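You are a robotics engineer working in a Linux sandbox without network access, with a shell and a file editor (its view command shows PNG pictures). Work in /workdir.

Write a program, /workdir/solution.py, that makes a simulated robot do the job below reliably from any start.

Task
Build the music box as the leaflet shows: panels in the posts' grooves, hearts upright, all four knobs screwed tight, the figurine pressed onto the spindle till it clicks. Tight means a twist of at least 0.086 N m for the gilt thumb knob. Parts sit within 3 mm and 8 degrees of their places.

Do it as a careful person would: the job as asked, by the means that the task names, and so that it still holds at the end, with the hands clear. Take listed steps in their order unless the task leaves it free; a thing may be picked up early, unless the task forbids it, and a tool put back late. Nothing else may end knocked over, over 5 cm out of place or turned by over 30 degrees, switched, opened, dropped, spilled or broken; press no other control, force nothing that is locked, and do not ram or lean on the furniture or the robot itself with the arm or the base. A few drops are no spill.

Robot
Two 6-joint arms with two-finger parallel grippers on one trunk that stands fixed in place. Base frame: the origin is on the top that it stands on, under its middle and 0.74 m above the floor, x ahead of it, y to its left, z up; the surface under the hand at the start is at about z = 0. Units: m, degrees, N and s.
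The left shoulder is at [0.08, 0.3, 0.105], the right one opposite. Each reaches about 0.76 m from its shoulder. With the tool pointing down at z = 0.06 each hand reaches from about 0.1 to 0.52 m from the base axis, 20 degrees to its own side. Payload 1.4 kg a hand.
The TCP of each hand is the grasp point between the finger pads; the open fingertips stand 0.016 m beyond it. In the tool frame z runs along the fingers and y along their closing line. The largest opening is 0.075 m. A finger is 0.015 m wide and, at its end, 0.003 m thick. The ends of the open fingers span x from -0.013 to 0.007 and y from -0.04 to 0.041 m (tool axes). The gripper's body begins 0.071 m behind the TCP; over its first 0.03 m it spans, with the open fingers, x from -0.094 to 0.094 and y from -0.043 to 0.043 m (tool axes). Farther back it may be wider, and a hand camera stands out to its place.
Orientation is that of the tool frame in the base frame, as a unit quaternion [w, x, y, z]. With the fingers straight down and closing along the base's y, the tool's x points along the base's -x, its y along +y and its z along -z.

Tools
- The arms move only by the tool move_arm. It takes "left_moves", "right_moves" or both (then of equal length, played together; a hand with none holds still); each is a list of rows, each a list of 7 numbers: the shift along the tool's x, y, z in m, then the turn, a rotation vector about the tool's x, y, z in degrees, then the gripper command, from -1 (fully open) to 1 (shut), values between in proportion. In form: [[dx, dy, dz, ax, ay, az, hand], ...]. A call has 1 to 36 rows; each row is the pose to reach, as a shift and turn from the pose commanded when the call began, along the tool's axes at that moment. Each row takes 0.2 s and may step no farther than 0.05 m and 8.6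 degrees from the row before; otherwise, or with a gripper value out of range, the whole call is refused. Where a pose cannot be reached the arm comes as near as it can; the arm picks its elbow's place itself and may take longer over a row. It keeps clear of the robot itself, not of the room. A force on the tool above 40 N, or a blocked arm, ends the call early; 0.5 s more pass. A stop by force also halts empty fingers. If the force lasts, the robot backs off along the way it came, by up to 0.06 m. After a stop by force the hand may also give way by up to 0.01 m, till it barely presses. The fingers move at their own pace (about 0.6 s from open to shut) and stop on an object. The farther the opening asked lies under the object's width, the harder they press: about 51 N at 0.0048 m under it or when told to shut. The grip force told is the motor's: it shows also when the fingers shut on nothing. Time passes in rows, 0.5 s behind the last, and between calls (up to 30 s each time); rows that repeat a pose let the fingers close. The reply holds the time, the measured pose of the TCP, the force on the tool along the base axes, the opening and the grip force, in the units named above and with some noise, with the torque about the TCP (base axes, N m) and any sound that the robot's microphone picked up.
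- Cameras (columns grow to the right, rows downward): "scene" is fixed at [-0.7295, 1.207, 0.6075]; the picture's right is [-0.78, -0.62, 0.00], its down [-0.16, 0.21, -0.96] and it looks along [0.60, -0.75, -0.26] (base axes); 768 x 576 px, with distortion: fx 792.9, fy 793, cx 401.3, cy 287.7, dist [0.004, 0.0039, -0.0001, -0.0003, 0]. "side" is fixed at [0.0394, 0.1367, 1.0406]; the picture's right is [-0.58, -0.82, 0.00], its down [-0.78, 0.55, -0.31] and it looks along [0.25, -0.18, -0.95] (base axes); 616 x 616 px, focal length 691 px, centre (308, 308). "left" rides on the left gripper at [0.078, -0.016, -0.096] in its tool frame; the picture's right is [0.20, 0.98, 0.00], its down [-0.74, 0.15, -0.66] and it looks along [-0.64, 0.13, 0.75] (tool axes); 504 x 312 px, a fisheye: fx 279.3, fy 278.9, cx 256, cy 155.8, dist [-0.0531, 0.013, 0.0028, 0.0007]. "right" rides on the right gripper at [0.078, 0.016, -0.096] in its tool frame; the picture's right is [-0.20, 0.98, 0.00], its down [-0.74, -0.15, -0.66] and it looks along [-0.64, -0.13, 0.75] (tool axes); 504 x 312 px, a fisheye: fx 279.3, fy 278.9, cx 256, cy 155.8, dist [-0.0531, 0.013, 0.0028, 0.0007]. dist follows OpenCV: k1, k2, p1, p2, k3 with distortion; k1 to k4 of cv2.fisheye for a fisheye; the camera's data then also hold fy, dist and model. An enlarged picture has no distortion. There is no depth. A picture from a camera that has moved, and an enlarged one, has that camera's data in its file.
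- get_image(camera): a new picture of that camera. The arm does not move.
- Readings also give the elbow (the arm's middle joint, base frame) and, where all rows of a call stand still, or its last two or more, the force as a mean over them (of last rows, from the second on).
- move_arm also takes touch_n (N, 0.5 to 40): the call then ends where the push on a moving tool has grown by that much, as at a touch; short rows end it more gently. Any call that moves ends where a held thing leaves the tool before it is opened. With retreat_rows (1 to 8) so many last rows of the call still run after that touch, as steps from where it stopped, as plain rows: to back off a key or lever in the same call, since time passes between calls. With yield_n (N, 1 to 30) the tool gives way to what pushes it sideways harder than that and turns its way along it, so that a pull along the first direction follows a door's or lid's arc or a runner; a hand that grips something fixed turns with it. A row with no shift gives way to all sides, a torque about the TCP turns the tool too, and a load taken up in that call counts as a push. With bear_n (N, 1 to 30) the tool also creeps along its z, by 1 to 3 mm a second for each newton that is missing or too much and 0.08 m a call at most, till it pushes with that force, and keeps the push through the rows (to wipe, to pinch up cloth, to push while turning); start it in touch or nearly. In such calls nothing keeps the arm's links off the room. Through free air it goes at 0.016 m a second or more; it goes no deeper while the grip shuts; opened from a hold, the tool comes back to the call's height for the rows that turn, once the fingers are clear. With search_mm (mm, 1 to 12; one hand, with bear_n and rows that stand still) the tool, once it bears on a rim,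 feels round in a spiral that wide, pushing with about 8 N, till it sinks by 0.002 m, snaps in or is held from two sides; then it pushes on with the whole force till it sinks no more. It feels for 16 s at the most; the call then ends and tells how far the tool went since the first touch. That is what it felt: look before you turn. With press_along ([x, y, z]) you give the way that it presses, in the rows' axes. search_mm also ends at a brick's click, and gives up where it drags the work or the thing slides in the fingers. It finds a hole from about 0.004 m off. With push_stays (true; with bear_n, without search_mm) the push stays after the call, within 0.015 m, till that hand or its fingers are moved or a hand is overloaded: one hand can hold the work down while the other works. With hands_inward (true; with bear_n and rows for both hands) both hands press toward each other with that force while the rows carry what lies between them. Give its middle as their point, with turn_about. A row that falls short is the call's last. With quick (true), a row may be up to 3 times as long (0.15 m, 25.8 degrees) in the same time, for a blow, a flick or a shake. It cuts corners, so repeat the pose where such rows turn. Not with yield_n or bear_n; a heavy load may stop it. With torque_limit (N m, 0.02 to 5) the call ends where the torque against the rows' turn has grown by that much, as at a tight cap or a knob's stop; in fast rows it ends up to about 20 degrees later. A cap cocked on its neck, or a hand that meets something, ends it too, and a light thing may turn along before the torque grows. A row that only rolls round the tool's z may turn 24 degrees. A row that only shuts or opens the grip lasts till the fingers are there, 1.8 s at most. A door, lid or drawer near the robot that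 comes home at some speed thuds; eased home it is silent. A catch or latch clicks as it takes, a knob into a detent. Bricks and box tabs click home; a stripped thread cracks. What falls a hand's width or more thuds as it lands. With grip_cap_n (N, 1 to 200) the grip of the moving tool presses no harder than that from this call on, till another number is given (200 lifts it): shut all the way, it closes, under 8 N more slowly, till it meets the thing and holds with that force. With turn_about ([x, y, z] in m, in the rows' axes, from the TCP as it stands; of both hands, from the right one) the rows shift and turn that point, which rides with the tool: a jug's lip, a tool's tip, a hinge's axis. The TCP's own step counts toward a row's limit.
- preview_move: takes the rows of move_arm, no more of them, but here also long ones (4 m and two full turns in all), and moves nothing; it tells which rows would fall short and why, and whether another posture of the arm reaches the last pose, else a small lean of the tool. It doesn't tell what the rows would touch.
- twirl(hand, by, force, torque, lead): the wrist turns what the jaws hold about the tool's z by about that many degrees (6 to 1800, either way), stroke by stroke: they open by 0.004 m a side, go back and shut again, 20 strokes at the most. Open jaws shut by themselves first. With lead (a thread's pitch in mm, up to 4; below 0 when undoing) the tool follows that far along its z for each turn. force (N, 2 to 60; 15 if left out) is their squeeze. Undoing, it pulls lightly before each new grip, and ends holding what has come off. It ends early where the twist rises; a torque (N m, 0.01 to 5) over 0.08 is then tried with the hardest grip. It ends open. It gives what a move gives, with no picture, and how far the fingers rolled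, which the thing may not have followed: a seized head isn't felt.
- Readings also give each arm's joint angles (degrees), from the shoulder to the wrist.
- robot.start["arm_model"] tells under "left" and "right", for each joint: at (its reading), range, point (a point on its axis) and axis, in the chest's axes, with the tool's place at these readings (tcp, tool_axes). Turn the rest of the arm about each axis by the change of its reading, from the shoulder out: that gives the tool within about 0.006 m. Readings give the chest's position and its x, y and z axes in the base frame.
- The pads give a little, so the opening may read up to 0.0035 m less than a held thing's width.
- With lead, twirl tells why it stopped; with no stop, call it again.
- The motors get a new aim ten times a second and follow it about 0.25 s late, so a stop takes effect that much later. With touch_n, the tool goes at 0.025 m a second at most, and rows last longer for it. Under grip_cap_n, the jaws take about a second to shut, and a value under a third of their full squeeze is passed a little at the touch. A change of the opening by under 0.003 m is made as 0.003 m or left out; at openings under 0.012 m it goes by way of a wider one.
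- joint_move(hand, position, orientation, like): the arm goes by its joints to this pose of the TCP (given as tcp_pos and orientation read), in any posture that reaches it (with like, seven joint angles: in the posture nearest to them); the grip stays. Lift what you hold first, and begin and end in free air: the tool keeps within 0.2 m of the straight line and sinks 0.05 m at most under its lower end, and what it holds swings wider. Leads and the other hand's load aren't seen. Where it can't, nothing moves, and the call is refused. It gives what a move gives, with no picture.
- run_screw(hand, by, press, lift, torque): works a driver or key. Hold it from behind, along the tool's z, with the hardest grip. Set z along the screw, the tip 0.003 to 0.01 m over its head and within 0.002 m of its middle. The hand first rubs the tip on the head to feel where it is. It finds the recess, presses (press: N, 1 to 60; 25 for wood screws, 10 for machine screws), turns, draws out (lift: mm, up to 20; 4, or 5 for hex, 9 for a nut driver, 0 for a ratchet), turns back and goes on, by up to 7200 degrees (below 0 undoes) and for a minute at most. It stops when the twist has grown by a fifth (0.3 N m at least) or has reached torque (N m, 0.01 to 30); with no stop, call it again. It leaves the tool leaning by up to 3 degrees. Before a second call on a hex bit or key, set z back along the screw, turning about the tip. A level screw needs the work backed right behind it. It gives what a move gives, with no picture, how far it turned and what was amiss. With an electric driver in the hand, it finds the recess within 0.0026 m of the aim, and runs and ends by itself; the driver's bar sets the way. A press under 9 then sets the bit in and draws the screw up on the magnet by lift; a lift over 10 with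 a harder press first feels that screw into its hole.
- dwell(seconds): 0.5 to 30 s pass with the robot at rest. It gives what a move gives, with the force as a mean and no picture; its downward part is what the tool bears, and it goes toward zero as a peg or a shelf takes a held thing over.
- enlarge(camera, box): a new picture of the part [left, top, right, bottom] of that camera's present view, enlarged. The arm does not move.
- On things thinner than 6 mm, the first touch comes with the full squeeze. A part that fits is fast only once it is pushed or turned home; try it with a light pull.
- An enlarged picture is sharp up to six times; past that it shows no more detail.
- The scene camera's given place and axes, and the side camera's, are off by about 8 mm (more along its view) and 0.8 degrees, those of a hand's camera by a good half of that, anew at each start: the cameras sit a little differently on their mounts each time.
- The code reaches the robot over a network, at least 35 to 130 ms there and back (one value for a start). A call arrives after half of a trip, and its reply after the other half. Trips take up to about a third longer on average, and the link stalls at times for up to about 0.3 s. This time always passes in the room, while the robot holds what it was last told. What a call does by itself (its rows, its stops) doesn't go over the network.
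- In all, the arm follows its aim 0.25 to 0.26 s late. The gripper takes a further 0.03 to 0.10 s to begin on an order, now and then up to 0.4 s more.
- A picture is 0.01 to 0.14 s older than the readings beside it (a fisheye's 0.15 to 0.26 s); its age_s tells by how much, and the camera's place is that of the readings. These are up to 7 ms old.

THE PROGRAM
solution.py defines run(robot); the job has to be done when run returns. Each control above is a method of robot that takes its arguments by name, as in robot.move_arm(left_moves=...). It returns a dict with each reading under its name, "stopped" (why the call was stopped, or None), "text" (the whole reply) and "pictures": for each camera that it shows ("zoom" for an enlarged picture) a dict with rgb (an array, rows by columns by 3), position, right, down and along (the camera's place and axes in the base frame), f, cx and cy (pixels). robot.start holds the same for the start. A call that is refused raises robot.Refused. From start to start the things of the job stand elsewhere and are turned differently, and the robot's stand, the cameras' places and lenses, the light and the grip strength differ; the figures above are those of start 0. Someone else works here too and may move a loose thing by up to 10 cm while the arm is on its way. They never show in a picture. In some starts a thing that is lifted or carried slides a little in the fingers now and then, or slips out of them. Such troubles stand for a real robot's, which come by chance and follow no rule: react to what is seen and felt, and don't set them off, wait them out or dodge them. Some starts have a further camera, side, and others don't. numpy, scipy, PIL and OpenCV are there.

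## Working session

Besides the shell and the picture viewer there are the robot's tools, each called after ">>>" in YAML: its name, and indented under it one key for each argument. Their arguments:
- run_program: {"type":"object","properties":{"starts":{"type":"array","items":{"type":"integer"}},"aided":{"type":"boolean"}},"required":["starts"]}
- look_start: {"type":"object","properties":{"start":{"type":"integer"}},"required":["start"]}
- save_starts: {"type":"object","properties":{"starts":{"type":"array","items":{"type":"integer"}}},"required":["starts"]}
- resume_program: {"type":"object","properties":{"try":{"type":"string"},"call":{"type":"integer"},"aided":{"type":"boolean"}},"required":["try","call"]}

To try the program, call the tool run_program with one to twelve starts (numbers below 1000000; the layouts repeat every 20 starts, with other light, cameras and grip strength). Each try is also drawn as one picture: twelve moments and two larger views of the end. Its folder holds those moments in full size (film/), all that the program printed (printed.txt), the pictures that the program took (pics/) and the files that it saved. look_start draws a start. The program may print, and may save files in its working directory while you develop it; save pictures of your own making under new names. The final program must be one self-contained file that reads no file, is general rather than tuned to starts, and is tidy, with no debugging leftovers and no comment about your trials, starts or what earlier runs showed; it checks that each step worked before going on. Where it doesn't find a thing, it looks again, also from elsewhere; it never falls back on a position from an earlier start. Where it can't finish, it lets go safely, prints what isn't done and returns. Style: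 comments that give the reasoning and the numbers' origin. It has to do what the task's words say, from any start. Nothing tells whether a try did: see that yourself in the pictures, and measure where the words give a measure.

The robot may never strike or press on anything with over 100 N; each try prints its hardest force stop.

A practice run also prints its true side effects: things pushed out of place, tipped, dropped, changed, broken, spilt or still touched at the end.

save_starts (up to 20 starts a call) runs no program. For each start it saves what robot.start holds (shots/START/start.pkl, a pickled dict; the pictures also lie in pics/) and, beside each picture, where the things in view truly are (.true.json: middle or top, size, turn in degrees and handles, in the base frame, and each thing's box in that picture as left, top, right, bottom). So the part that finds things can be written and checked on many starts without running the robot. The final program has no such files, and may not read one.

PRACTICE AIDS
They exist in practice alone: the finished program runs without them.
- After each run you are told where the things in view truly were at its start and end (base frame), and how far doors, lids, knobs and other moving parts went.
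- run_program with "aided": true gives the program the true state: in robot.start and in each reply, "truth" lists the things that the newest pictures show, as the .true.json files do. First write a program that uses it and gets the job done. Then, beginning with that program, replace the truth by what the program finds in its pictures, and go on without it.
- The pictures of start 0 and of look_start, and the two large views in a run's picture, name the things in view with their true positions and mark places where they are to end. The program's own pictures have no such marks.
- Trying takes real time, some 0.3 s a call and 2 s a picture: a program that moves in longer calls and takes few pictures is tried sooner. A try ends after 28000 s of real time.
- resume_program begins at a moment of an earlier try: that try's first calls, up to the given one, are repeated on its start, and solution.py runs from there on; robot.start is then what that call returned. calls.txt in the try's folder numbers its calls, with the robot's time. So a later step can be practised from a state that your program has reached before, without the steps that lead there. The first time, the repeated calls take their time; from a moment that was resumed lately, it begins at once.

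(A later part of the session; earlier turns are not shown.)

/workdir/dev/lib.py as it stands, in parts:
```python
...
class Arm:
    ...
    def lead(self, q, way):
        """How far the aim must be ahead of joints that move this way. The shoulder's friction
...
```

```bash
cd /workdir; python3 - <<'EOF'
import numpy as np
np.set_printoptions(precision=1,suppress=True,linewidth=200)
for run,a,n in (('032_start21',152,9),('032_start38',0,5),('032_start38',110,12),('032_start38',154,24),('032_start27',51,9)):
    rows=[l.split() for l in open('/workdir/runs/%s/lead.txt'%run)]
    D=np.array([r[2:] for r in rows],float)
    way,am,mo,st,bi,le=np.split(D,6,1);print(run)
    for i in range(a,a+n): print(i,rows[i][0][0],rows[i][1],''.join('-0+'[int(w)+1] for w in way[i]),(am[i]-le[i]+bi[i]),mo[i].round().astype(int))
EOF
```

```text
032_start21
152 l 1 +0000+ [ 0.2  0.2  0.3  0.4 -0.3  0.5] [ 46  19  86  83 116 101]
153 l 1 ++000+ [ 0.2  0.1  0.5  0.3 -0.3  0.3] [ 46  18  86  83 116 101]
154 l 1 ++0+-+ [-0.2 -0.5  1.2 -1.  -1.5 -3.7] [ 43   4 106  53 102  26]
155 l 1 ++0+-+ [-0.1 -0.5  0.8 -1.3 -1.1 -3.4] [ 42   4 106  53 101  25]
156 l 1 0+0+-+ [-0.1 -0.7  0.6 -1.5 -1.4 -3.5] [ 43   4 106  53 101  25]
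157 l 0 ---+0- [-0.1 -0.2 -0.3  0.5 -1.  -1.9] [ 38   2 102  56  82 -13]
158 l 0 +-+-++ [ 0.1 -0.1 -0.  -0.6  0.1  0.2] [ 62  43  62  65 100  34]
159 l 0 000+-0 [ 0.2 -0.8  0.4 -0.1 -0.2  0.5] [ 62  44  62  65 100  34]
160 l 1 -+-+0- [ 0.1 -0.3 -0.2  0.1 -0.3  0.1] [62 44 55 71 99 34]
032_start38
0 r 0 +00+-- [ 0.1  1.8 -6.1  2.1  0.1  0.1] [ 67  57  27  72 110  41]
1 r 0 0+0+00 [ 0.2 -0.4  1.2 -0.8 -0.3 -0.4] [ 67  56  22  71 110  42]
2 r 0 0+0+00 [ 0.1 -1.8  3.5 -1.5 -0.1 -0.1] [ 67  59  20  74 110  41]
3 r 0 +++-++ [ 0.1  0.8 -1.4  0.1  0.2  0. ] [ 67  54  43  58 110  42]
4 r 0 0+0+0- [ 0.2  0.3 -0.4 -0.2  0.5 -0.1] [ 67  54  43  57 110  41]
032_start38
110 r 1 +00000 [-0.1  0.8 -0.4  0.2  0.3 -0.3] [  49   25   77   84   76 -113]
111 r 1 0000++ [ 0.1  0.5 -0.3  0.2  0.   0. ] [  49   25   77   83   76 -112]
112 r 1 000++- [ 0.3 -0.7  0.7 -1.   0.7  3.8] [ 49  18  86  62  83 -23]
113 r 1 000++- [ 0.1 -0.2  0.3 -1.1  0.8  3.9] [ 49  18  86  62  84 -23]
114 r 0 -+-+0- [ 0.2 -0.  -0.1  0.3  0.7  3.7] [49 18 80 65 94 11]
115 r 0 -++--- [-0.  -0.2 -0.3 -0.3 -0.3 -0.1] [ 29  -3 126  60  74 -98]
116 r 0 0+0-+0 [-0.1 -0.2  0.2 -0.3 -0.  -0.3] [ 29  -3 126  59  74 -99]
117 r 1 ---+0- [ 0.  -0.3  0.1 -0.2  0.3  0.1] [ 29  -5 120  66  74 -99]
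118 r 1 +0000- [-0.  -0.6  0.6 -0.7  0.3 -0.4] [ 41  30  64  71  85 -16]
119 r 1 0-+-+0 [ 0.2 -0.3  0.1 -0.5  0.1 -0.6] [ 41  30  67  68  85 -16]
120 r 1 000++0 [ 0.1 -0.8  0.5 -0.2  0.1 -0.4] [ 41  30  67  68  85 -16]
121 r 1 0+00+0 [-0.2  0.1 -0.3  0.2  0.2 -0.5] [ 41  35  60  84  75 -91]
032_start38
154 r 1 0+0+0+ [ 0.2 -0.5  0.7 -0.2 -0.4  0.2] [ 46  55  28  87  66 -66]
155 r 1 0+00+- [ 0.2 -1.   1.2  0.1 -0.1  0.3] [ 46  54  28  87  66 -66]
156 r 1 00+0++ [ 0.3 -1.1  4.  -1.4 -0.2  0.3] [ 46  54  27  87  66 -67]
157 r 1 00+0++ [ 0.4 -1.   1.9 -0.9 -0.2  0. ] [ 46  54  28  87  66 -67]
158 r 1 00+000 [ 0.3 -1.   1.2 -0.7  0.1  0.3] [ 46  54  29  87  66 -67]
159 r 1 00+0++ [ 0.3 -0.9  1.6 -0.8 -0.   0.2] [ 46  54  29  87  66 -67]
160 r 1 0+00++ [ 0.2 -0.9  0.9 -0.4 -0.1  0.2] [ 46  53  31  87  66 -66]
161 r 1 00+00- [ 0.3 -0.7  1.  -0.6  0.3 -0.2] [ 46  54  30  87  66 -66]
162 r 1 0+0+0- [ 0.5 -1.4  1.3 -0.8  0.1  0.1] [ 46  54  30  87  66 -67]
163 r 1 0+0+++ [ 0.3 -0.8  0.8  0.5 -0.2  0.2] [ 46  54  30  87  66 -67]
164 r 1 0+0++0 [ 0.4 -1.5  0.6 -0.6 -0.1  0.5] [ 46  54  30  87  66 -67]
165 r 1 00+00- [ 0.4 -0.6  2.3 -0.2  0.2  0.2] [ 46  54  28  87  66 -66]
166 r 1 0+0+0+ [ 0.2 -2.   3.8 -1.6 -0.7  0.3] [ 46  54  28  87  66 -66]
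167 r 1 00+00+ [ 0.3 -0.8  2.9 -0.8 -0.4  0.2] [ 46  54  28  87  66 -67]
168 r 1 00+00+ [ 0.3 -1.2  1.9 -0.9 -0.2  0.1] [ 46  54  29  87  66 -67]
169 r 1 00+0++ [ 0.3 -0.7  1.2 -0.8 -0.2 -0. ] [ 46  52  33  86  66 -67]
170 r 1 00+000 [ 0.3 -0.7  2.  -0.9  0.2  0.3] [ 46  52  31  86  66 -67]
171 r 1 0+000+ [ 0.4 -1.2  2.3 -1.4  0.   0.4] [ 46  53  31  86  66 -66]
172 r 1 00+0++ [ 0.3 -0.3  1.8 -0.4 -0.2  0.2] [ 46  52  32  85  66 -67]
173 r 1 0+0+++ [ 0.3 -1.4  2.5 -1.4 -0.   0.2] [ 46  52  30  86  66 -66]
174 r 1 0+0+0+ [ 0.3 -1.   2.4 -0.7  0.2  0.1] [ 46  53  30  86  66 -66]
175 r 1 00+00+ [ 0.4 -1.7  2.7 -1.6  0.1  0.4] [ 46  54  29  87  66 -66]
176 r 1 0+0+++ [ 0.3 -1.4  3.1 -0.9 -0.2  0.3] [ 46  53  29  86  66 -67]
177 r 1 00+00+ [ 0.4 -0.8  0.6 -1.1  0.2  0.6] [ 46  54  31  87  66 -66]
032_start27
51 r 0 000+00 [ 0.2 -0.2 -0.1  0.5  0.2 -0.1] [ 45  52  48  50  62 -39]
52 r 1 0+-+00 [ 0.1  1.  -1.6  0.9  0.  -0. ] [ 45  53  39  59  62 -39]
53 r 1 ++0+++ [0.1 0.1 0.2 0.1 0.1 0.1] [  9   9  93  69  51 -78]
54 r 1 +-+-++ [-0.   0.1 -0.4  0.3 -0.  -0.4] [ 10   9  97  65  51 -77]
55 r 1 0+000+ [ 0.1  0.4  0.1 -0.   0.3 -0.2] [ 10   8  97  65  51 -78]
56 r 1 0+000+ [ 0.1  0.2 -0.1  0.1  0.2 -0.2] [ 10   9  98  65  51 -78]
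57 r 0 0--+00 [-0.   0.  -0.5  0.   0.1 -0.2] [  9  10 101  62  51 -78]
58 r 0 0++-+0 [ 0.1  0.4 -0.4  0.2  0.   0.3] [ 52  46  54  55  70 -34]
59 r 0 0+0000 [ 0.   0.4 -0.2 -0.1  0.2  0.1] [ 52  46  54  55  70 -34]
```

```bash
cd /workdir; wc -l src/*.py; ls runs | tail -20; ls dev
```

```text
    96 src/a_base.py
   218 src/b_view.py
   382 src/c_arm.py
   165 src/d_shape.py
   148 src/e_parts.py
   107 src/f_room.py
   274 src/g_find.py
   221 src/h_cell.py
   184 src/i_plan.py
   419 src/j_hand.py
   107 src/k_job.py
    35 src/z_dev.py
  2356 total
026_start0
026_start1
027_start24
027_start25
027_start26
027_start30
028_start26
029_start5
030_start36
030_start45
030_start46
030_start50
031_start2
031_start9
032_start21
032_start27
032_start32
032_start37
032_start38
032_start56
__pycache__
att.py
both.sh
c1.py
c2.py
col.pkl
d105.py
d106.py
ed.py
f1.py
f2.py
f3.py
f4.py
f5.py
fs.py
g.py
g1.py
g2.py
g3.py
g4.py
k.py
lay.py
ld.py
lead.py
lib.py
m1.py
m2.py
m3.py
p1.py
p2.py
plot.py
poses1.pkl
poses10.pkl
poses12.pkl
poses16.pkl
poses3.pkl
poses4.pkl
poses5.pkl
poses6.pkl
prof.pkl
prof2.pkl
rs.sh
sim.py
sm.sh
st.py
t.py
t1.py
t10.py
t11.py
t12.py
t2.py
t3.py
t4.py
t5.py
t6.py
t7.py
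t8.py
t9.py
true.pkl
vs.py
x1.py
x10.py
x11.py
x2.py
x20.py
x21.py
x22.py
x3.py
x4.py
x5.py
x6.py
x7.py
x8.py
x9.py
xh.py
xr.py
xs.pkl
```

```bash
cd /workdir; cat src/a_base.py src/b_view.py src/c_arm.py
```

```text
import contextlib
import functools
import itertools

import cv2
import numpy as np
from scipy.spatial import ConvexHull
from scipy.spatial.transform import Rotation

MM, DEG = 1e-3, np.pi / 180
EX, EY, EZ = np.eye(3)


class Trouble(Exception):
    """A step went wrong; the job looks again and repeats the step."""


class Lost(Trouble):
    """A part is not, or not quite, where it was thought to be."""


# ---------------------------------------------------------------------------------------------
# Poses are 4 x 4 matrices; most helpers also take stacks of them.

def rot(v):
    v = np.asarray(v, float)
    return Rotation.from_rotvec(v.reshape(-1, 3)).as_matrix().reshape(v.shape[:-1] + (3, 3))


def rotvec(R):
    return Rotation.from_matrix(R.reshape(-1, 3, 3)).as_rotvec().reshape(R.shape[:-1])


def pose(R=np.eye(3), p=(0, 0, 0)):
    R, p = np.asarray(R, float), np.asarray(p, float)
    T = np.zeros(np.broadcast_shapes(R.shape[:-2], p.shape[:-1]) + (4, 4))
    T[..., :3, :3], T[..., :3, 3], T[..., 3, 3] = R, p, 1
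    return T


def spin(axis, angle, p=(0, 0, 0)):
    """The pose at p that is turned about axis number 0, 1 or 2."""
    T = pose(p=np.zeros(np.shape(angle) + (3,)) + p)
    i, j = (axis + 1) % 3, (axis + 2) % 3
    T[..., i, i] = T[..., j, j] = np.cos(angle)
    T[..., j, i] = np.sin(angle)
    T[..., i, j] = -T[..., j, i]
    return T


def inv(T):
    R = np.swapaxes(T[..., :3, :3], -1, -2)
    return pose(R, -(R @ T[..., :3, 3:])[..., 0])


def apply(T, points):
    return points @ np.swapaxes(T[..., :3, :3], -1, -2) + T[..., None, :3, 3]


def moved(T, shift):
    return pose(p=shift) @ T


def nudged(T, d):
    """T shifted by d[:3] and turned about its own origin by d[3:], both in the outer axes."""
    return pose(rot(d[..., 3:]) @ T[..., :3, :3], T[..., :3, 3] + d[..., :3])


def gap(A, B):
    """The d for which nudged(A, d) is B."""
    turn = rotvec(B[..., :3, :3] @ np.swapaxes(A[..., :3, :3], -1, -2))
    return np.concatenate([B[..., :3, 3] - A[..., :3, 3], turn], -1)


def norm(v):
    return np.linalg.norm(v, axis=-1)


def unit(v):
    return v / np.maximum(norm(v), 1e-12)[..., None]


def angle_between(a, b):
    return np.arccos(np.clip((unit(a) * unit(b)).sum(-1), -1, 1))


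def spread(shift, turn):
    """Six standard deviations of a pose from one for the shift and one for the turn."""
    return np.repeat([shift, turn], 3)


def in_axes(R, shift, turn):
    """A pose's covariance from standard deviations (mm, degrees) along the axes R."""
    axes = np.kron(np.eye(2), R[:3, :3]) * np.r_[np.multiply(shift, MM), np.multiply(turn, DEG)]
    return axes @ axes.T


# ---------------------------------------------------------------------------------------------
# The readings are degrees off, but the project board carries a 10 mm grid from which a picture
# tells its camera's place to about 0.1 mm. So the world frame is the board's: the origin lies on
# the table under the board's middle (where the plinth is fixed), x points away from the robot.

MAT_Z = 18 * MM
MAT_HALF = np.array([160, 420]) * MM
PITCH = 10 * MM
# How boldly each grid line is printed (0 to 9), from -150 to 150 mm in x and from -410 to 410 mm
# in y. The pattern tells the lines apart.
BOLDNESS = [np.array([int(c) for c in text], float) for text in (
    '9555595555955559555595555955559',
    '29695295863947749378492685925868147680367812588214783147840368412595214852138631387')]


def sample(image, uv, mode=cv2.INTER_LINEAR):
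    """The image's values at pixel positions of any shape; zero outside."""
    flat = np.clip(uv.reshape(-1, 2), -9, 4000).astype(np.float32)
    padded = np.pad(flat, ((0, 1024 - len(flat) % 1024), (0, 0))).reshape(-1, 1024, 2)
    values = cv2.remap(image, padded, None, mode).reshape((-1,) + image.shape[2:])
    return values[:len(flat)].reshape(uv.shape[:-1] + image.shape[2:])


class View:
    """An undistorted picture and its camera's pose T in the world (z along the view)."""

    def __init__(self, picture, T):
        self.rgb = np.ascontiguousarray(picture['rgb'][..., :3], np.uint8)
        self.f = picture['f']
        self.centre = np.array([picture['cx'], picture['cy']]) - 0.5
        self.size = np.array(self.rgb.shape[1::-1])
        self.T = T
        self.information = self.tints = self.clear = None
        self.soft = cv2.GaussianBlur(self.rgb.astype(np.float32), (0, 0), 0.8)
        r, g, b = np.moveaxis(self.soft + 4, -1, 0)
        self.blue = ((b > 1.1 * r) & (b > 1.03 * g) & (b > 35)).astype(np.uint8)
        self.board_colour = np.log(np.median(self.soft[self.blue > 0], 0) + 2) if self.blue.any() else None
        self.light = np.log(self.rgb[..., :2].astype(np.float32).sum(2) + 10)
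        self.slope = [cv2.Sobel(self.soft, -1, 1 - k, k, scale=1 / 8) for k in (0, 1)]
        # An edge counts from about 2 % of the brightness per pixel; grid lines and shadows on
        # the board do not count.
        self.gain = (1 - cv2.erode(self.blue, np.ones((3, 3), np.uint8))) / (0.02 * norm(self.soft) + 1.5)

    @property
    def eye(self):
        return self.T[:3, 3]

    def project(self, points):
        local = (points - self.eye) @ self.T[:3, :3]
        return local[..., :2] / np.maximum(local[..., 2:], 1e-4) * self.f + self.centre

    def inside(self, uv, border=2):
        return ((uv >= border) & (uv <= self.size - 1 - border)).all(-1)

    def rays(self, uv):
        """Directions through pixels, in the camera's axes."""
        return np.concatenate([(uv - self.centre) / self.f, np.ones(uv.shape[:-1] + (1,))], -1)

    def on_level(self, uv, z):
        d = self.rays(np.asarray(uv, float)) @ self.T[:3, :3].T
        return self.eye + d * ((z - self.eye[2]) / np.minimum(d[..., 2:], -1e-3))


def grid_points(view):
    """Points on thin bright lines in the blue: rays, normals of their lines' planes, weights."""
    g = cv2.GaussianBlur(view.light, (0, 0), 1.1 if view.f < 650 else 1.8)
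    d1, d2 = np.float32([[-0.5, 0, 0.5]]), np.float32([[1, -2, 1]])
    gx, gy, xx, yy = (cv2.filter2D(g, -1, k) for k in (d1, d1.T, d2, d2.T))
    xy = cv2.filter2D(gx, -1, d1.T)
    root = np.hypot(xx - yy, 2 * xy)
    across, along = (xx + yy - root) / 2, (xx + yy + root) / 2
    angle = 0.5 * np.arctan2(2 * xy, xx - yy) + np.pi / 2
    n = np.stack([np.cos(angle), np.sin(angle)], -1)
    to_crest = n * (-(gx * n[..., 0] + gy * n[..., 1]) / np.minimum(across, -1e-9))[..., None]
    mask = cv2.erode(view.blue, np.ones((5, 5), np.uint8), borderValue=0) > 0
    mask &= (across < (-0.004 if view.f < 650 else -0.002)) & (abs(along) < -0.4 * across)
    mask &= (abs(to_crest) < 0.55).all(-1)
    rays = view.rays(np.argwhere(mask)[:, ::-1] + to_crest[mask].astype(float))
    tangents = np.c_[-n[mask][:, 1], n[mask][:, 0], np.zeros(len(rays))]
    return rays, unit(np.cross(rays, tangents)), np.minimum(-across[mask], 0.04).astype(float)


def line_axes(planes, R):
    """Per point: the world axis that is constant along its line, and the misfit of that."""
    tilt = abs(planes @ R.T)[:, :2]
    return tilt.argmax(1), tilt.min(1)


def grid_rotation(view, rays, planes, weight):
    """The camera's rotation that makes the lines run along x and y."""
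    R = view.T[:3, :3]
    for scale in (0.25, 0.15, 0.1, 0.07, 0.05, 0.035, 0.025):
        run = np.eye(3)[1 - line_axes(planes, R)[0]]
        e, J = (planes @ R.T * run).sum(1), np.cross(planes @ R.T, run)
        w = weight / (1 + (e / scale) ** 2) ** 2
        R = rot(-np.linalg.solve(J.T @ (J * w[:, None]) + 1e-4 * np.eye(3), J.T @ (w * e))) @ R
    # One pixel's direction is biased by a degree or two; connected pieces of line are not.
    axis, misfit = line_axes(planes, R)
    pixel = np.round(rays[:, :2] * view.f + view.centre).astype(int)
    piece = np.zeros(len(rays), int)
    for a in (0, 1):
        mine = (axis == a) & (misfit < 0.12)
        image = np.zeros(view.blue.shape, np.uint8)
        image[pixel[mine, 1], pixel[mine, 0]] = 1
        piece[mine] = 2 * cv2.connectedComponents(image)[1][pixel[mine, 1], pixel[mine, 0]] + a
    keep = (piece > 0) & (np.bincount(piece)[piece] >= 6)
    rays, across, weight, piece = unit(rays[keep]), np.eye(3)[axis[keep]], weight[keep], piece[keep]

    def mean(x):
        return (np.bincount(piece, x) / np.maximum(np.bincount(piece), 1))[piece]

    for _ in range(6 if keep.sum() > 100 else 0):
        d = rays @ R.T
        a, z = (d * across).sum(1), -d[:, 2]
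        J = np.cross(d, (across * z[:, None] + EZ * a[:, None]) / (a * a + z * z)[:, None])
        terms = np.stack([t - mean(t) for t in (np.arctan2(a, z), *J.T)], 1)
        terms *= np.hypot(a, z)[:, None] * view.f
        e, J = terms[:, 0], terms[:, 1:]
        w = weight / (1 + mean(e * e) / 0.2 ** 2) ** 2
        R = rot(-np.linalg.solve(J.T @ (J * w[:, None]) + np.eye(3), J.T @ (w * e))) @ R
    return R


def grid_position(view, R, rays, planes, weight):
    """The camera's height from the lines' spacing, and its x and y up to whole squares."""
    axis, misfit = line_axes(planes, R)
    d = rays @ R.T
    slope = d[:, :2] / np.maximum(-d[:, 2:], 1e-3)
    w = weight * (misfit < 0.12) * np.exp(-norm(slope - np.median(slope, 0)) ** 2 / 0.18)
    heights = (view.eye[2] - MAT_Z) * np.linspace(0.8, 1.2, 161)
    waves = [np.exp(2j * np.pi / PITCH * np.outer(heights, slope[axis == a, a])) @ w[axis == a]
             for a in (0, 1)]
    best = (abs(waves[0]) + abs(waves[1])).argmax()
    phase = -np.angle([waves[0][best], waves[1][best]]) / (2 * np.pi) * PITCH
    return np.r_[phase + np.round((view.eye[:2] - phase) / PITCH) * PITCH, heights[best] + MAT_Z]


def grid_refine(view, T, rays, planes, weight):
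    """Fits the camera to the nearest grid lines. Gives the pose and its information matrix, or
    None where the lines do not fit."""
    axis, misfit = line_axes(planes, T[:3, :3])
    keep = (misfit < 0.12) & ((unit(rays) @ T[2, :3]) < -0.35)
    if keep.sum() < 300:
        return None
    rays, across, weight = rays[keep], np.eye(3)[axis[keep]], weight[keep]
    weight = weight / weight.mean()
    off_middle = norm(unit(rays) - unit(np.median(rays, 0)))
    start, stay = T, np.diag(spread(4 * MM, 1 * DEG) ** -2.0)
    for reach, scale in ((0.25, 2.5), (0.3, 1.5), (0.4, 1), (0.6, 0.6), (3, 0.4), (3, 0.3), (3, 0.3)):
        d, height = rays @ T[:3, :3].T, T[2, 3] - MAT_Z
        a, own = (d * across).sum(1), across @ T[:3, 3]
        line = np.round((own - height * a / d[:, 2]) / PITCH) * PITCH
        n = across * height + EZ * (line - own)[:, None]
        # Residuals in units of 1/350 rad (a pixel of a wide picture), whatever the zoom.
        to_pixels = 350 / norm((n @ T[:3, :3])[:, :2])
        e = (n * d).sum(1) * to_pixels
        J = np.c_[-across[:, :2] * d[:, 2:], a, np.cross(d, n)] * to_pixels[:, None]
        w = weight / (1 + (e / scale) ** 2) ** 2 * np.exp(-(off_middle / reach) ** 2 / 2)
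        # Neighbouring points share their errors: about a hundred count as one with 0.3 px.
        H = J.T @ (J * w[:, None]) / 9
        T = nudged(T, -np.linalg.solve(H + stay, J.T @ (w * e) / 9 + stay @ gap(start, T)))
    good = abs(e) < 0.5
    enough = min(good @ across[:, 0], good @ across[:, 1]) > 80
    return (T, H) if enough and np.average(good, weights=weight) > 0.65 else None


def grid_squares(view, T, doubt):
    """Shifts T by the whole squares that best suit the lines' boldness, the board's outline and
    the expected place, which is good to about `doubt`."""
    expected, view.T = view.T, T
    shifts = np.arange(-25, 26)
    lines = np.arange(-70, 71)
    clean = cv2.erode(view.blue, np.ones((3, 3), np.uint8))
    score = []
    for a in (0, 1):
        points = np.zeros((len(lines), len(lines), 7, 3)) + MAT_Z
        points[..., a] = lines[:, None, None] * PITCH + np.array([-4, -3, -0.8, 0, 0.8, 3, 4]) * MM
        points[..., 1 - a] = (lines[:, None] + 0.5) * PITCH
        uv = view.project(points)
        ok = sample(clean, uv, cv2.INTER_NEAREST).all(2) & (norm(uv[:, :, 0] - uv[:, :, -1]) > 7)
        contrast = sample(view.light, uv) @ np.array([-3, -3, 4, 4, 4, -3, -3])
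        seen = np.flatnonzero(ok.sum(1) >= 3)
        bold = np.array([np.median(contrast[i, ok[i]]) for i in seen])
        pattern = np.pad(BOLDNESS[a], 100)
        s = -0.5 * ((T[a, 3] + shifts * PITCH - expected[a, 3]) / doubt) ** 2
        for k, shift in enumerate(shifts if len(seen) >= 5 else ()):
            printed = pattern[lines[seen] + shift + len(pattern) // 2]
            likeness = unit(bold - bold.mean()) @ unit(printed - printed.mean())
            s[k] -= min(len(seen), 16) / 2 * np.log(1.05 - max(likeness, 0) ** 2)
        # Blue beyond the board's edge, or none shortly before it, speaks against a shift.
        points[..., a] += PITCH / 2
        uv = view.project(points[:, :, 3])
        blue = sample(view.blue, uv, cv2.INTER_NEAREST).sum(1) >= 3
        on_board = abs((lines + 0.5 + shifts[:, None]) * PITCH) < MAT_HALF[a]
        near_blue = view.inside(uv)[:, sample(clean, uv, cv2.INTER_NEAREST).any(0)].sum(1) >= 6
        score.append(s - 2.0 * (~on_board @ (1.0 * blue)) - 1.0 * (on_board @ (1.0 * (near_blue & ~blue))))
    view.T = expected
    return moved(T, [shifts[s.argmax()] * PITCH for s in score] + [0])


def locate(view, doubt):
    """Replaces the view's expected camera pose by the measured one, if the grid is seen well."""
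    points = grid_points(view)
    if len(points[0]) < 400:
        return False
    found = grid_refine(view, view.T, *points) if doubt < 2 * MM else None
    if found is None:
        R = grid_rotation(view, *points)
        found = grid_refine(view, pose(R, grid_position(view, R, *points)), *points)
        if found is None:
            return False
        found = grid_squares(view, found[0], max(doubt, 3 * MM)), found[1]
    if norm(found[0][:3, 3] - view.eye) > 4 * doubt + 4 * MM:
        return False
    view.T, view.information = found
    return True


# ---------------------------------------------------------------------------------------------
# The arms. Lengths and limits are those of robot.start["arm_model"], whose third joint is a dummy.

REAL_JOINTS = [0, 1, 3, 4, 5, 6]
LOW = np.array([-148, -88, 2, -88, 2, -118]) * DEG
HIGH = np.array([173, 118, 175, 88, 178, 118]) * DEG
# The elbow is straight at 14 degrees. Near that the tool cannot be steered finely, but it can pass.
WORKING_ELBOW, PASSING_ELBOW = 30 * DEG, 20 * DEG
UPPER_ARM, FOREARM, WRIST = 0.264, np.array([-0.06, 0, 0.245]), 0.074
HAND = np.array([0.044, 0, 0.1663])  # the TCP from the wrist's middle: it is off the roll axis
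FULL_OPENING, HARDEST = 75 * MM, 200
ROW_TIME = 0.2
# Measured per joint: how far the aim must lead it against friction, how much its stopping place
# scatters (it sticks and slips), half its backlash, and the wrist's extra lag in seconds.
FRICTION = np.array([0.28, 1.05, 0.8, 0.62, 0.64, 0.62]) * DEG
SCATTER = np.array([0.06, 0.16, 0.26, 0.19, 0.09, 0.14]) * DEG
BACKLASH = np.array([0.12, 0, 0, 0.04, 0.08, 0.08]) * DEG
< truncated lines 333-422 >
...Arm:
    """One arm: calibrates itself from its pictures and moves to true world poses."""

    def __init__(self, robot, name):
        self.robot, self.name = robot, name
        self.side = 1 if name == 'right' else -1
        self.foot = pose(p=(0.06, -0.3 * self.side, 0))
        self.lens = robot.start['pictures'][name]
        self.x = np.zeros(len(UNKNOWNS))
        self.x[:3] = self.foot[:3, 3] - (0.32, -0.05, 0)  # the board lies ahead, between the arms
        self.x_first = self.x.copy()
        self.covariance = np.diag(UNKNOWNS ** 2)
        self.samples, self.board_colours = [], []
        self.fix = None
        self.link = None
        self.heard = ''
        self.read(robot.start)
        self.mount = inv(self.read_pose) @ camera_pose(self.lens)
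        self.aim, self.aim_known = self.motor.copy(), False
        self.bias = np.zeros(6)
        self.opening = FULL_OPENING
        self.grip_cap = HARDEST
        self.held = self.gripped = None  # the part with the tool's pose in its frame; its width

    def read(self, reply):
        """Takes in a reply. The joint angles and the tool's pose are rounded in different ways,
        so together they tell the motors' angles best."""
        w, x, y, z = reply[self.name + '_orientation']
        self.read_pose = pose(Rotation.from_quat([x, y, z, w]).as_matrix(), reply[self.name + '_tcp_pos'])
        q = np.array(reply[self.name + '_joint angles'])[REAL_JOINTS] * DEG
        frames = links(self.side, q)
        weight = 1 / spread(0.12 * MM, 0.045 * DEG)
        J = jacobian(self.side, frames, frames[6][:3, 3]) * weight
        miss = gap(self.foot @ frames[6], self.read_pose) * weight
        self.motor = q + np.linalg.solve(J @ J.T + np.eye(6) / (0.04 * DEG) ** 2, J @ miss)
        self.link = np.clip(self.motor if self.link is None else self.link,
                            self.motor - BACKLASH, self.motor + BACKLASH)
        self.width = reply[self.name + '_gripper_width']
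        self.heard += ''.join(line for line in reply.get('text', '').splitlines() if line.startswith('heard'))
        if 'heard' in reply.get('text', ''): DEV.log('HEARD', [l for l in reply['text'].splitlines() if 'heard' in l])  # DEV
        self.force = np.array(reply.get(self.name + '_mean force', reply[self.name + '_ft_force']))

    # ----- the calibrated model

    def bend(self, q, x):
        """True less read joint angles."""
        frames = links(self.side, q)
        lever = -jacobian(self.side, frames, frames[5][..., :3, 3] + 0.07 * frames[5][..., :3, 2])[..., 2]
        return x[..., ZERO] + x[..., SAG] * lever + x[..., SCALE] * np.sin(q - MID_POSTURE)

    def frames(self, q, x=None):
        x = self.x if x is None else x
        base = nudged(np.eye(4), x[..., BASE])
        return [base @ f for f in links(self.side, q + self.bend(q, x))]

    def camera_on_tool(self, x=None):
        return nudged(self.mount, (self.x if x is None else x)[..., MOUNT])

    def local_fix(self, near):
        """What the model missed in the last picture; it fades over some centimetres."""
        if self.fix is None:
            return np.zeros(6)
        away = gap(self.fix[0], near) / spread(80 * MM, 25 * DEG)
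        return self.fix[1] * np.exp(-(away * away).sum(-1, keepdims=True))

    def tool(self, q=None):
        T = self.frames(self.link if q is None else q)[6]
        return nudged(T, self.local_fix(T))

    def solve(self, T):
        """The joint readings at which the tool truly is at T."""
        true = joints_for(self.side, inv(nudged(np.eye(4), self.x[BASE])) @ nudged(T, -self.local_fix(T)))
        return true - self.bend(true - self.bend(true - self.x[ZERO], self.x), self.x)

    def solve_roughly(self, T):
        """The same to a degree or two, for very many poses."""
        return joints_for(self.side, inv(nudged(np.eye(4), self.x[BASE])) @ T) - self.bend(MID_POSTURE, self.x)

    def calibrate(self):
        """Least squares over the located pictures: the first dozen and the latest forty."""
        chosen = self.samples[:12] + self.samples[12:][-40:]
        q, seen, whiten = (np.array(part) for part in zip(*chosen))
        free = np.flatnonzero(UNKNOWNS)
        for _ in range(3 if len(chosen) < 6 else 1):
            xs = np.tile(self.x, (len(free) + 1, 1))
            xs[np.arange(len(free)) + 1, free] += 1e-5
            cameras = self.frames(q, xs[:, None])[6] @ self.camera_on_tool(xs[:, None])
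            r = (whiten @ gap(seen, cameras)[..., None])[..., 0]
            r = (r / np.sqrt(1 + (norm(r[0]) / 6) ** 2 * (len(chosen) > 5))[:, None]).reshape(len(xs), -1)
            r = np.c_[r, (xs - self.x_first)[:, free] / UNKNOWNS[free]]
            J = (r[1:] - r[0]) / 1e-5
            self.covariance[np.ix_(free, free)] = covariance = np.linalg.inv(J @ J.T)
            self.x[free] -= covariance @ J @ r[0]

    def doubt(self):
        """How far off the camera's predicted place may be."""
        xs = self.x + np.eye(len(self.x)) * 1e-5
        places = (self.frames(self.link, xs)[6] @ self.camera_on_tool(xs))[:, :3, 3]
        J = (places - (self.frames(self.link)[6] @ self.camera_on_tool())[:3, 3]) / 1e-5
        return np.sqrt(np.linalg.eigvalsh(J.T @ self.covariance @ J)[-1] + (0.5 * MM) ** 2)

    def look(self, point=None, radius=None):
        """A located picture: a wide one, or one of what lies within `radius` of a world point."""
        expected = self.tool() @ self.camera_on_tool()
        middle, half = np.array([0.0, -0.3]), 0.85
        if point is not None:
            local = apply(inv(expected), np.array([point]))[0]
            middle = np.clip(local[:2] / max(local[2], 0.02), (-0.7, -0.55), (0.7, 0.5))
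            half = np.clip(radius * norm(local) / max(local[2], 0.02) ** 2, 0.2, 0.85)
        # The box is given in the fisheye's pixels; its width sets the square that comes back.
        ends = middle + np.array([[-half, 0], [0, 0], [half, 0]])
        theta = np.arctan(norm(ends))
        bent = theta * (1 + sum(k * theta ** (2 * i + 2) for i, k in enumerate(self.lens['dist'])))
        uv = unit(ends) * bent[:, None] * self.lens['f'] + (self.lens['cx'], self.lens['cy'])
        height, width = self.lens['rgb'].shape[:2]
        row = int(np.clip(uv[1, 1], 12, height - 12))
        box = [int(max(uv[0, 0], 0)), row - 10, int(min(uv[2, 0], width)), row + 10]
        view = View(self.robot.enlarge(camera=self.name, box=box)['pictures']['zoom'], expected)
        view.hand = self  # DEV
        if locate(view, self.doubt()):
            # The model is good to about 0.4 mm and 0.1 degrees; the picture adds its own doubt.
            model = np.diag(spread(0.35 * MM, 0.09 * DEG) ** 2)
            noise = np.linalg.inv(view.information + 1e-3 * np.eye(6))
            self.samples.append((self.link.copy(), view.T, np.linalg.cholesky(np.linalg.inv(model + noise)).T))
            self.calibrate()
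            plain = self.frames(self.link)[6]
            camera = plain @ self.camera_on_tool()
            view.T = nudged(camera, 4 * model @ np.linalg.solve(4 * model + noise, gap(camera, view.T)))
            self.fix = plain, gap(plain, view.T @ inv(self.camera_on_tool()))
        if view.blue.mean() > 0.15:
            self.board_colours.append(view.board_colour)
        view.board_colour = np.median(self.board_colours or [np.log([95, 113, 132])], 0)
        view.tool, view.width = self.tool(), self.width
        view.carried = [(self.held[0].kind.shape, view.tool @ inv(self.held[1]))] if self.held else []
        DEV.saw(view, expected)  # DEV
        return view

    # ----- moving

    def send(self, aims, opening=None, **options):
        """Plays rows of commanded joint angles. Gives the reason for a stop, or None."""
        if opening is not None:
            self.opening = opening
        aims = np.clip(np.reshape(aims, (-1, 6)), LOW + 0.3 * DEG, HIGH - 0.3 * DEG)
        # Rows may be 50 mm and 8.6 degrees long; longer ones are split.
        while True:
            chain = np.vstack([self.aim, aims])
            poses = links(self.side, chain)[6]
            steps = gap(poses[:-1], poses[1:])
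            length = np.maximum(norm(steps[:, :3]) / 0.048, norm(steps[:, 3:]) / (8.3 * DEG))
            parts = 1 + (length / (3 if options.get('quick') else 1)).astype(int)
            if parts.max() == 1:
                break
            aims = np.vstack([np.linspace(a, b, n + 1)[1:] for a, b, n in zip(chain, aims, parts)])
        for first in range(0, len(aims), 36):
            batch = aims[first:first + 36]
            local = inv(links(self.side, self.aim)[6]) @ links(self.side, batch)[6]
            rows = np.c_[local[:, :3, 3], rotvec(local[:, :3, :3]) / DEG,
                         np.full(len(batch), np.clip(1 - 2 * self.opening / FULL_OPENING, -1, 1))]
            reply = self.robot.move_arm(**{self.name + '_moves': rows.tolist()}, **options)
            self.read(reply)
            self.reply = reply
            self.aim = batch[-1].copy()
            if reply['stopped']:
                self.lose_aim()
                return reply['stopped']
        return None

    def lose_aim(self):
        """After a stop the command is somewhere near the arm; regain_aim settles it."""
        self.aim, self.aim_known = self.motor.copy(), False

    def regain_aim(self):
        """In free air: one absolute move, to where the arm is, makes the command known again."""
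        if not self.aim_known:
            T = self.foot @ links(self.side, self.aim)[6]
            x, y, z, w = Rotation.from_matrix(T[:3, :3]).as_quat()
            like = np.insert(self.aim / DEG, 2, 0)
            try:
                self.read(self.robot.joint_move(hand=self.name, position=T[:3, 3].tolist(),
                                                orientation=[w, x, y, z], like=like.tolist()))
                self.aim_known, self.bias = True, np.zeros(6)
            except self.robot.Refused:
                pass

    def lead(self, q, way):
        """How far the aim must be ahead of joints that move this way. The shoulder's friction
        and sag grow with the hand's reach; the bias is what the last moves lacked."""
        frames = links(self.side, q)
        reach = norm(frames[5][:2, 3] + 0.07 * frames[5][:2, 2]) - 0.02
        lead = way * FRICTION
        lead[1] = (0.4 - 1.8 * reach + way[1] * (0.1 + 2.8 * reach)) * DEG
        return lead + self.bias

    def follow(self, path, rest=2, learn=0.3, **options):
        """Takes the links through rows of joint angles. Each joint's aim leads it by its friction
        and backlash in the way it is going, and the wrist's also by its lag."""
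        path = np.vstack([self.link, np.reshape(path, (-1, 6))])
        aims, way, anchor = [], np.zeros(6), self.link.copy()
        # A joint that is to stand still is eased off, or it would creep.
        eased = (self.aim + self.motor + self.lead(self.link, way)) / 2
        for k, q in enumerate(path[1:], 1):
            going = abs(q - anchor) > 0.04 * DEG
            way, anchor = np.where(going, np.sign(q - anchor), way), np.where(going, q, anchor)
            early = (path[min(k + 1, len(path) - 1)] - q) * EXTRA_LAG / ROW_TIME
            aims.append(np.where(way == 0, eased, q + self.lead(q, way) + way * BACKLASH + early))
        stopped = self.send(aims + aims[-1:] * rest, **options)
        if not stopped:
            self.link = np.clip(self.link - way * BACKLASH * (abs(self.motor - path[-2]) > 4 * BACKLASH),
                                self.motor - BACKLASH, self.motor + BACKLASH)
            lack = abs(way) * (self.aim - self.motor - self.lead(self.link, way))
            if learn: DEV.lead(self, way, path)  # DEV
            self.bias = np.clip(self.bias + learn * np.clip(lack, -0.6 * DEG, 0.6 * DEG), -1.2 * DEG, 1.2 * DEG)
        return stopped

    def go(self, path, **options):
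        """The same in free air, where the arm has to arrive; friction explains 2 degrees at most."""
        stopped = self.follow(path, **options)
        if not stopped and abs(self.aim - self.motor).max() > 4.5 * DEG:
            stopped = 'it fell short'
            DEV.log('short', (self.aim - self.motor) / DEG, self.force, self.reply['text'][:300])  # DEV
            self.relax()
            self.lose_aim()
        if stopped:
            raise Trouble(f'the {self.name} arm stopped: {stopped}')

    def line(self, T, speed):
        """Rows of joint angles that take the tool straight to T."""
        start = self.tool()
        d = gap(start, T)
        return self.solve(nudged(start, d * eased_shares(max(norm(d[:3]), 0.15 * norm(d[3:])) / speed)[:, None]))

    def miss(self, T, point):
        """The shift and turn that a point riding with the tool lacks of where it would be at T."""
        return gap(self.tool() @ pose(p=point), T @ pose(p=point))

    def settle(self, T, point, within, turn=0.7 * DEG, height=1.2 * MM, tries=10):
        """Brings a point on the tool to its place. A joint cannot creep, so each try takes a
        run-up, from above, with only those joints that promise more gain than scatter."""
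        limits = np.array([within, within, height, turn, turn, turn])
        for left in range(tries, -1, -1):
            error = self.miss(T, point) / limits
            if max(norm(error[:2]), *abs(error[2:])) < 1 + 0.5 * (left < tries / 2):
                DEV.log('settled after', tries - left, error * limits / spread(MM, DEG))  # DEV
                return True
            if not left:
                break
            frames = self.frames(self.link)
            J = jacobian(self.side, frames, apply(frames[6], point[None])[0]) / limits
            options = []
            for used in list(itertools.product((0, 1), repeat=6))[1:]:
                step = np.linalg.lstsq(J.T * used, error, rcond=1e-6)[0] * used
                options.append((norm(error - step @ J) ** 2 + (SCATTER * norm(J)) ** 2 @ used, step, used))
            _, step, used = min(options, key=lambda option: option[0])
            way = np.where(J[:, 2] > 0, -1, 1) * used
            back = self.link + way * np.minimum(way * step - 0.5 * DEG, 0)
            if self.follow([back, back, self.link + step], learn=0.5):
                break
        DEV.log('not settled', error * limits / spread(MM, DEG))  # DEV
        return False

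    def holds(self):
        """Whether the jaws are still as far apart as when they took the part."""
        return bool(self.held) and abs(self.width - self.gripped) < min(4 * MM, 0.6 * self.gripped)

    def fingers(self, opening, cap=HARDEST):
        """Moves the fingers alone; the call lasts till they are there."""
        options = {} if cap == self.grip_cap else {'grip_cap_n': cap}
        self.grip_cap = cap
        return self.send([self.aim], opening, **options)

    def relax(self):
        """Takes back whatever the joints push with."""
        self.send([self.motor + self.lead(self.link, np.zeros(6))])
```

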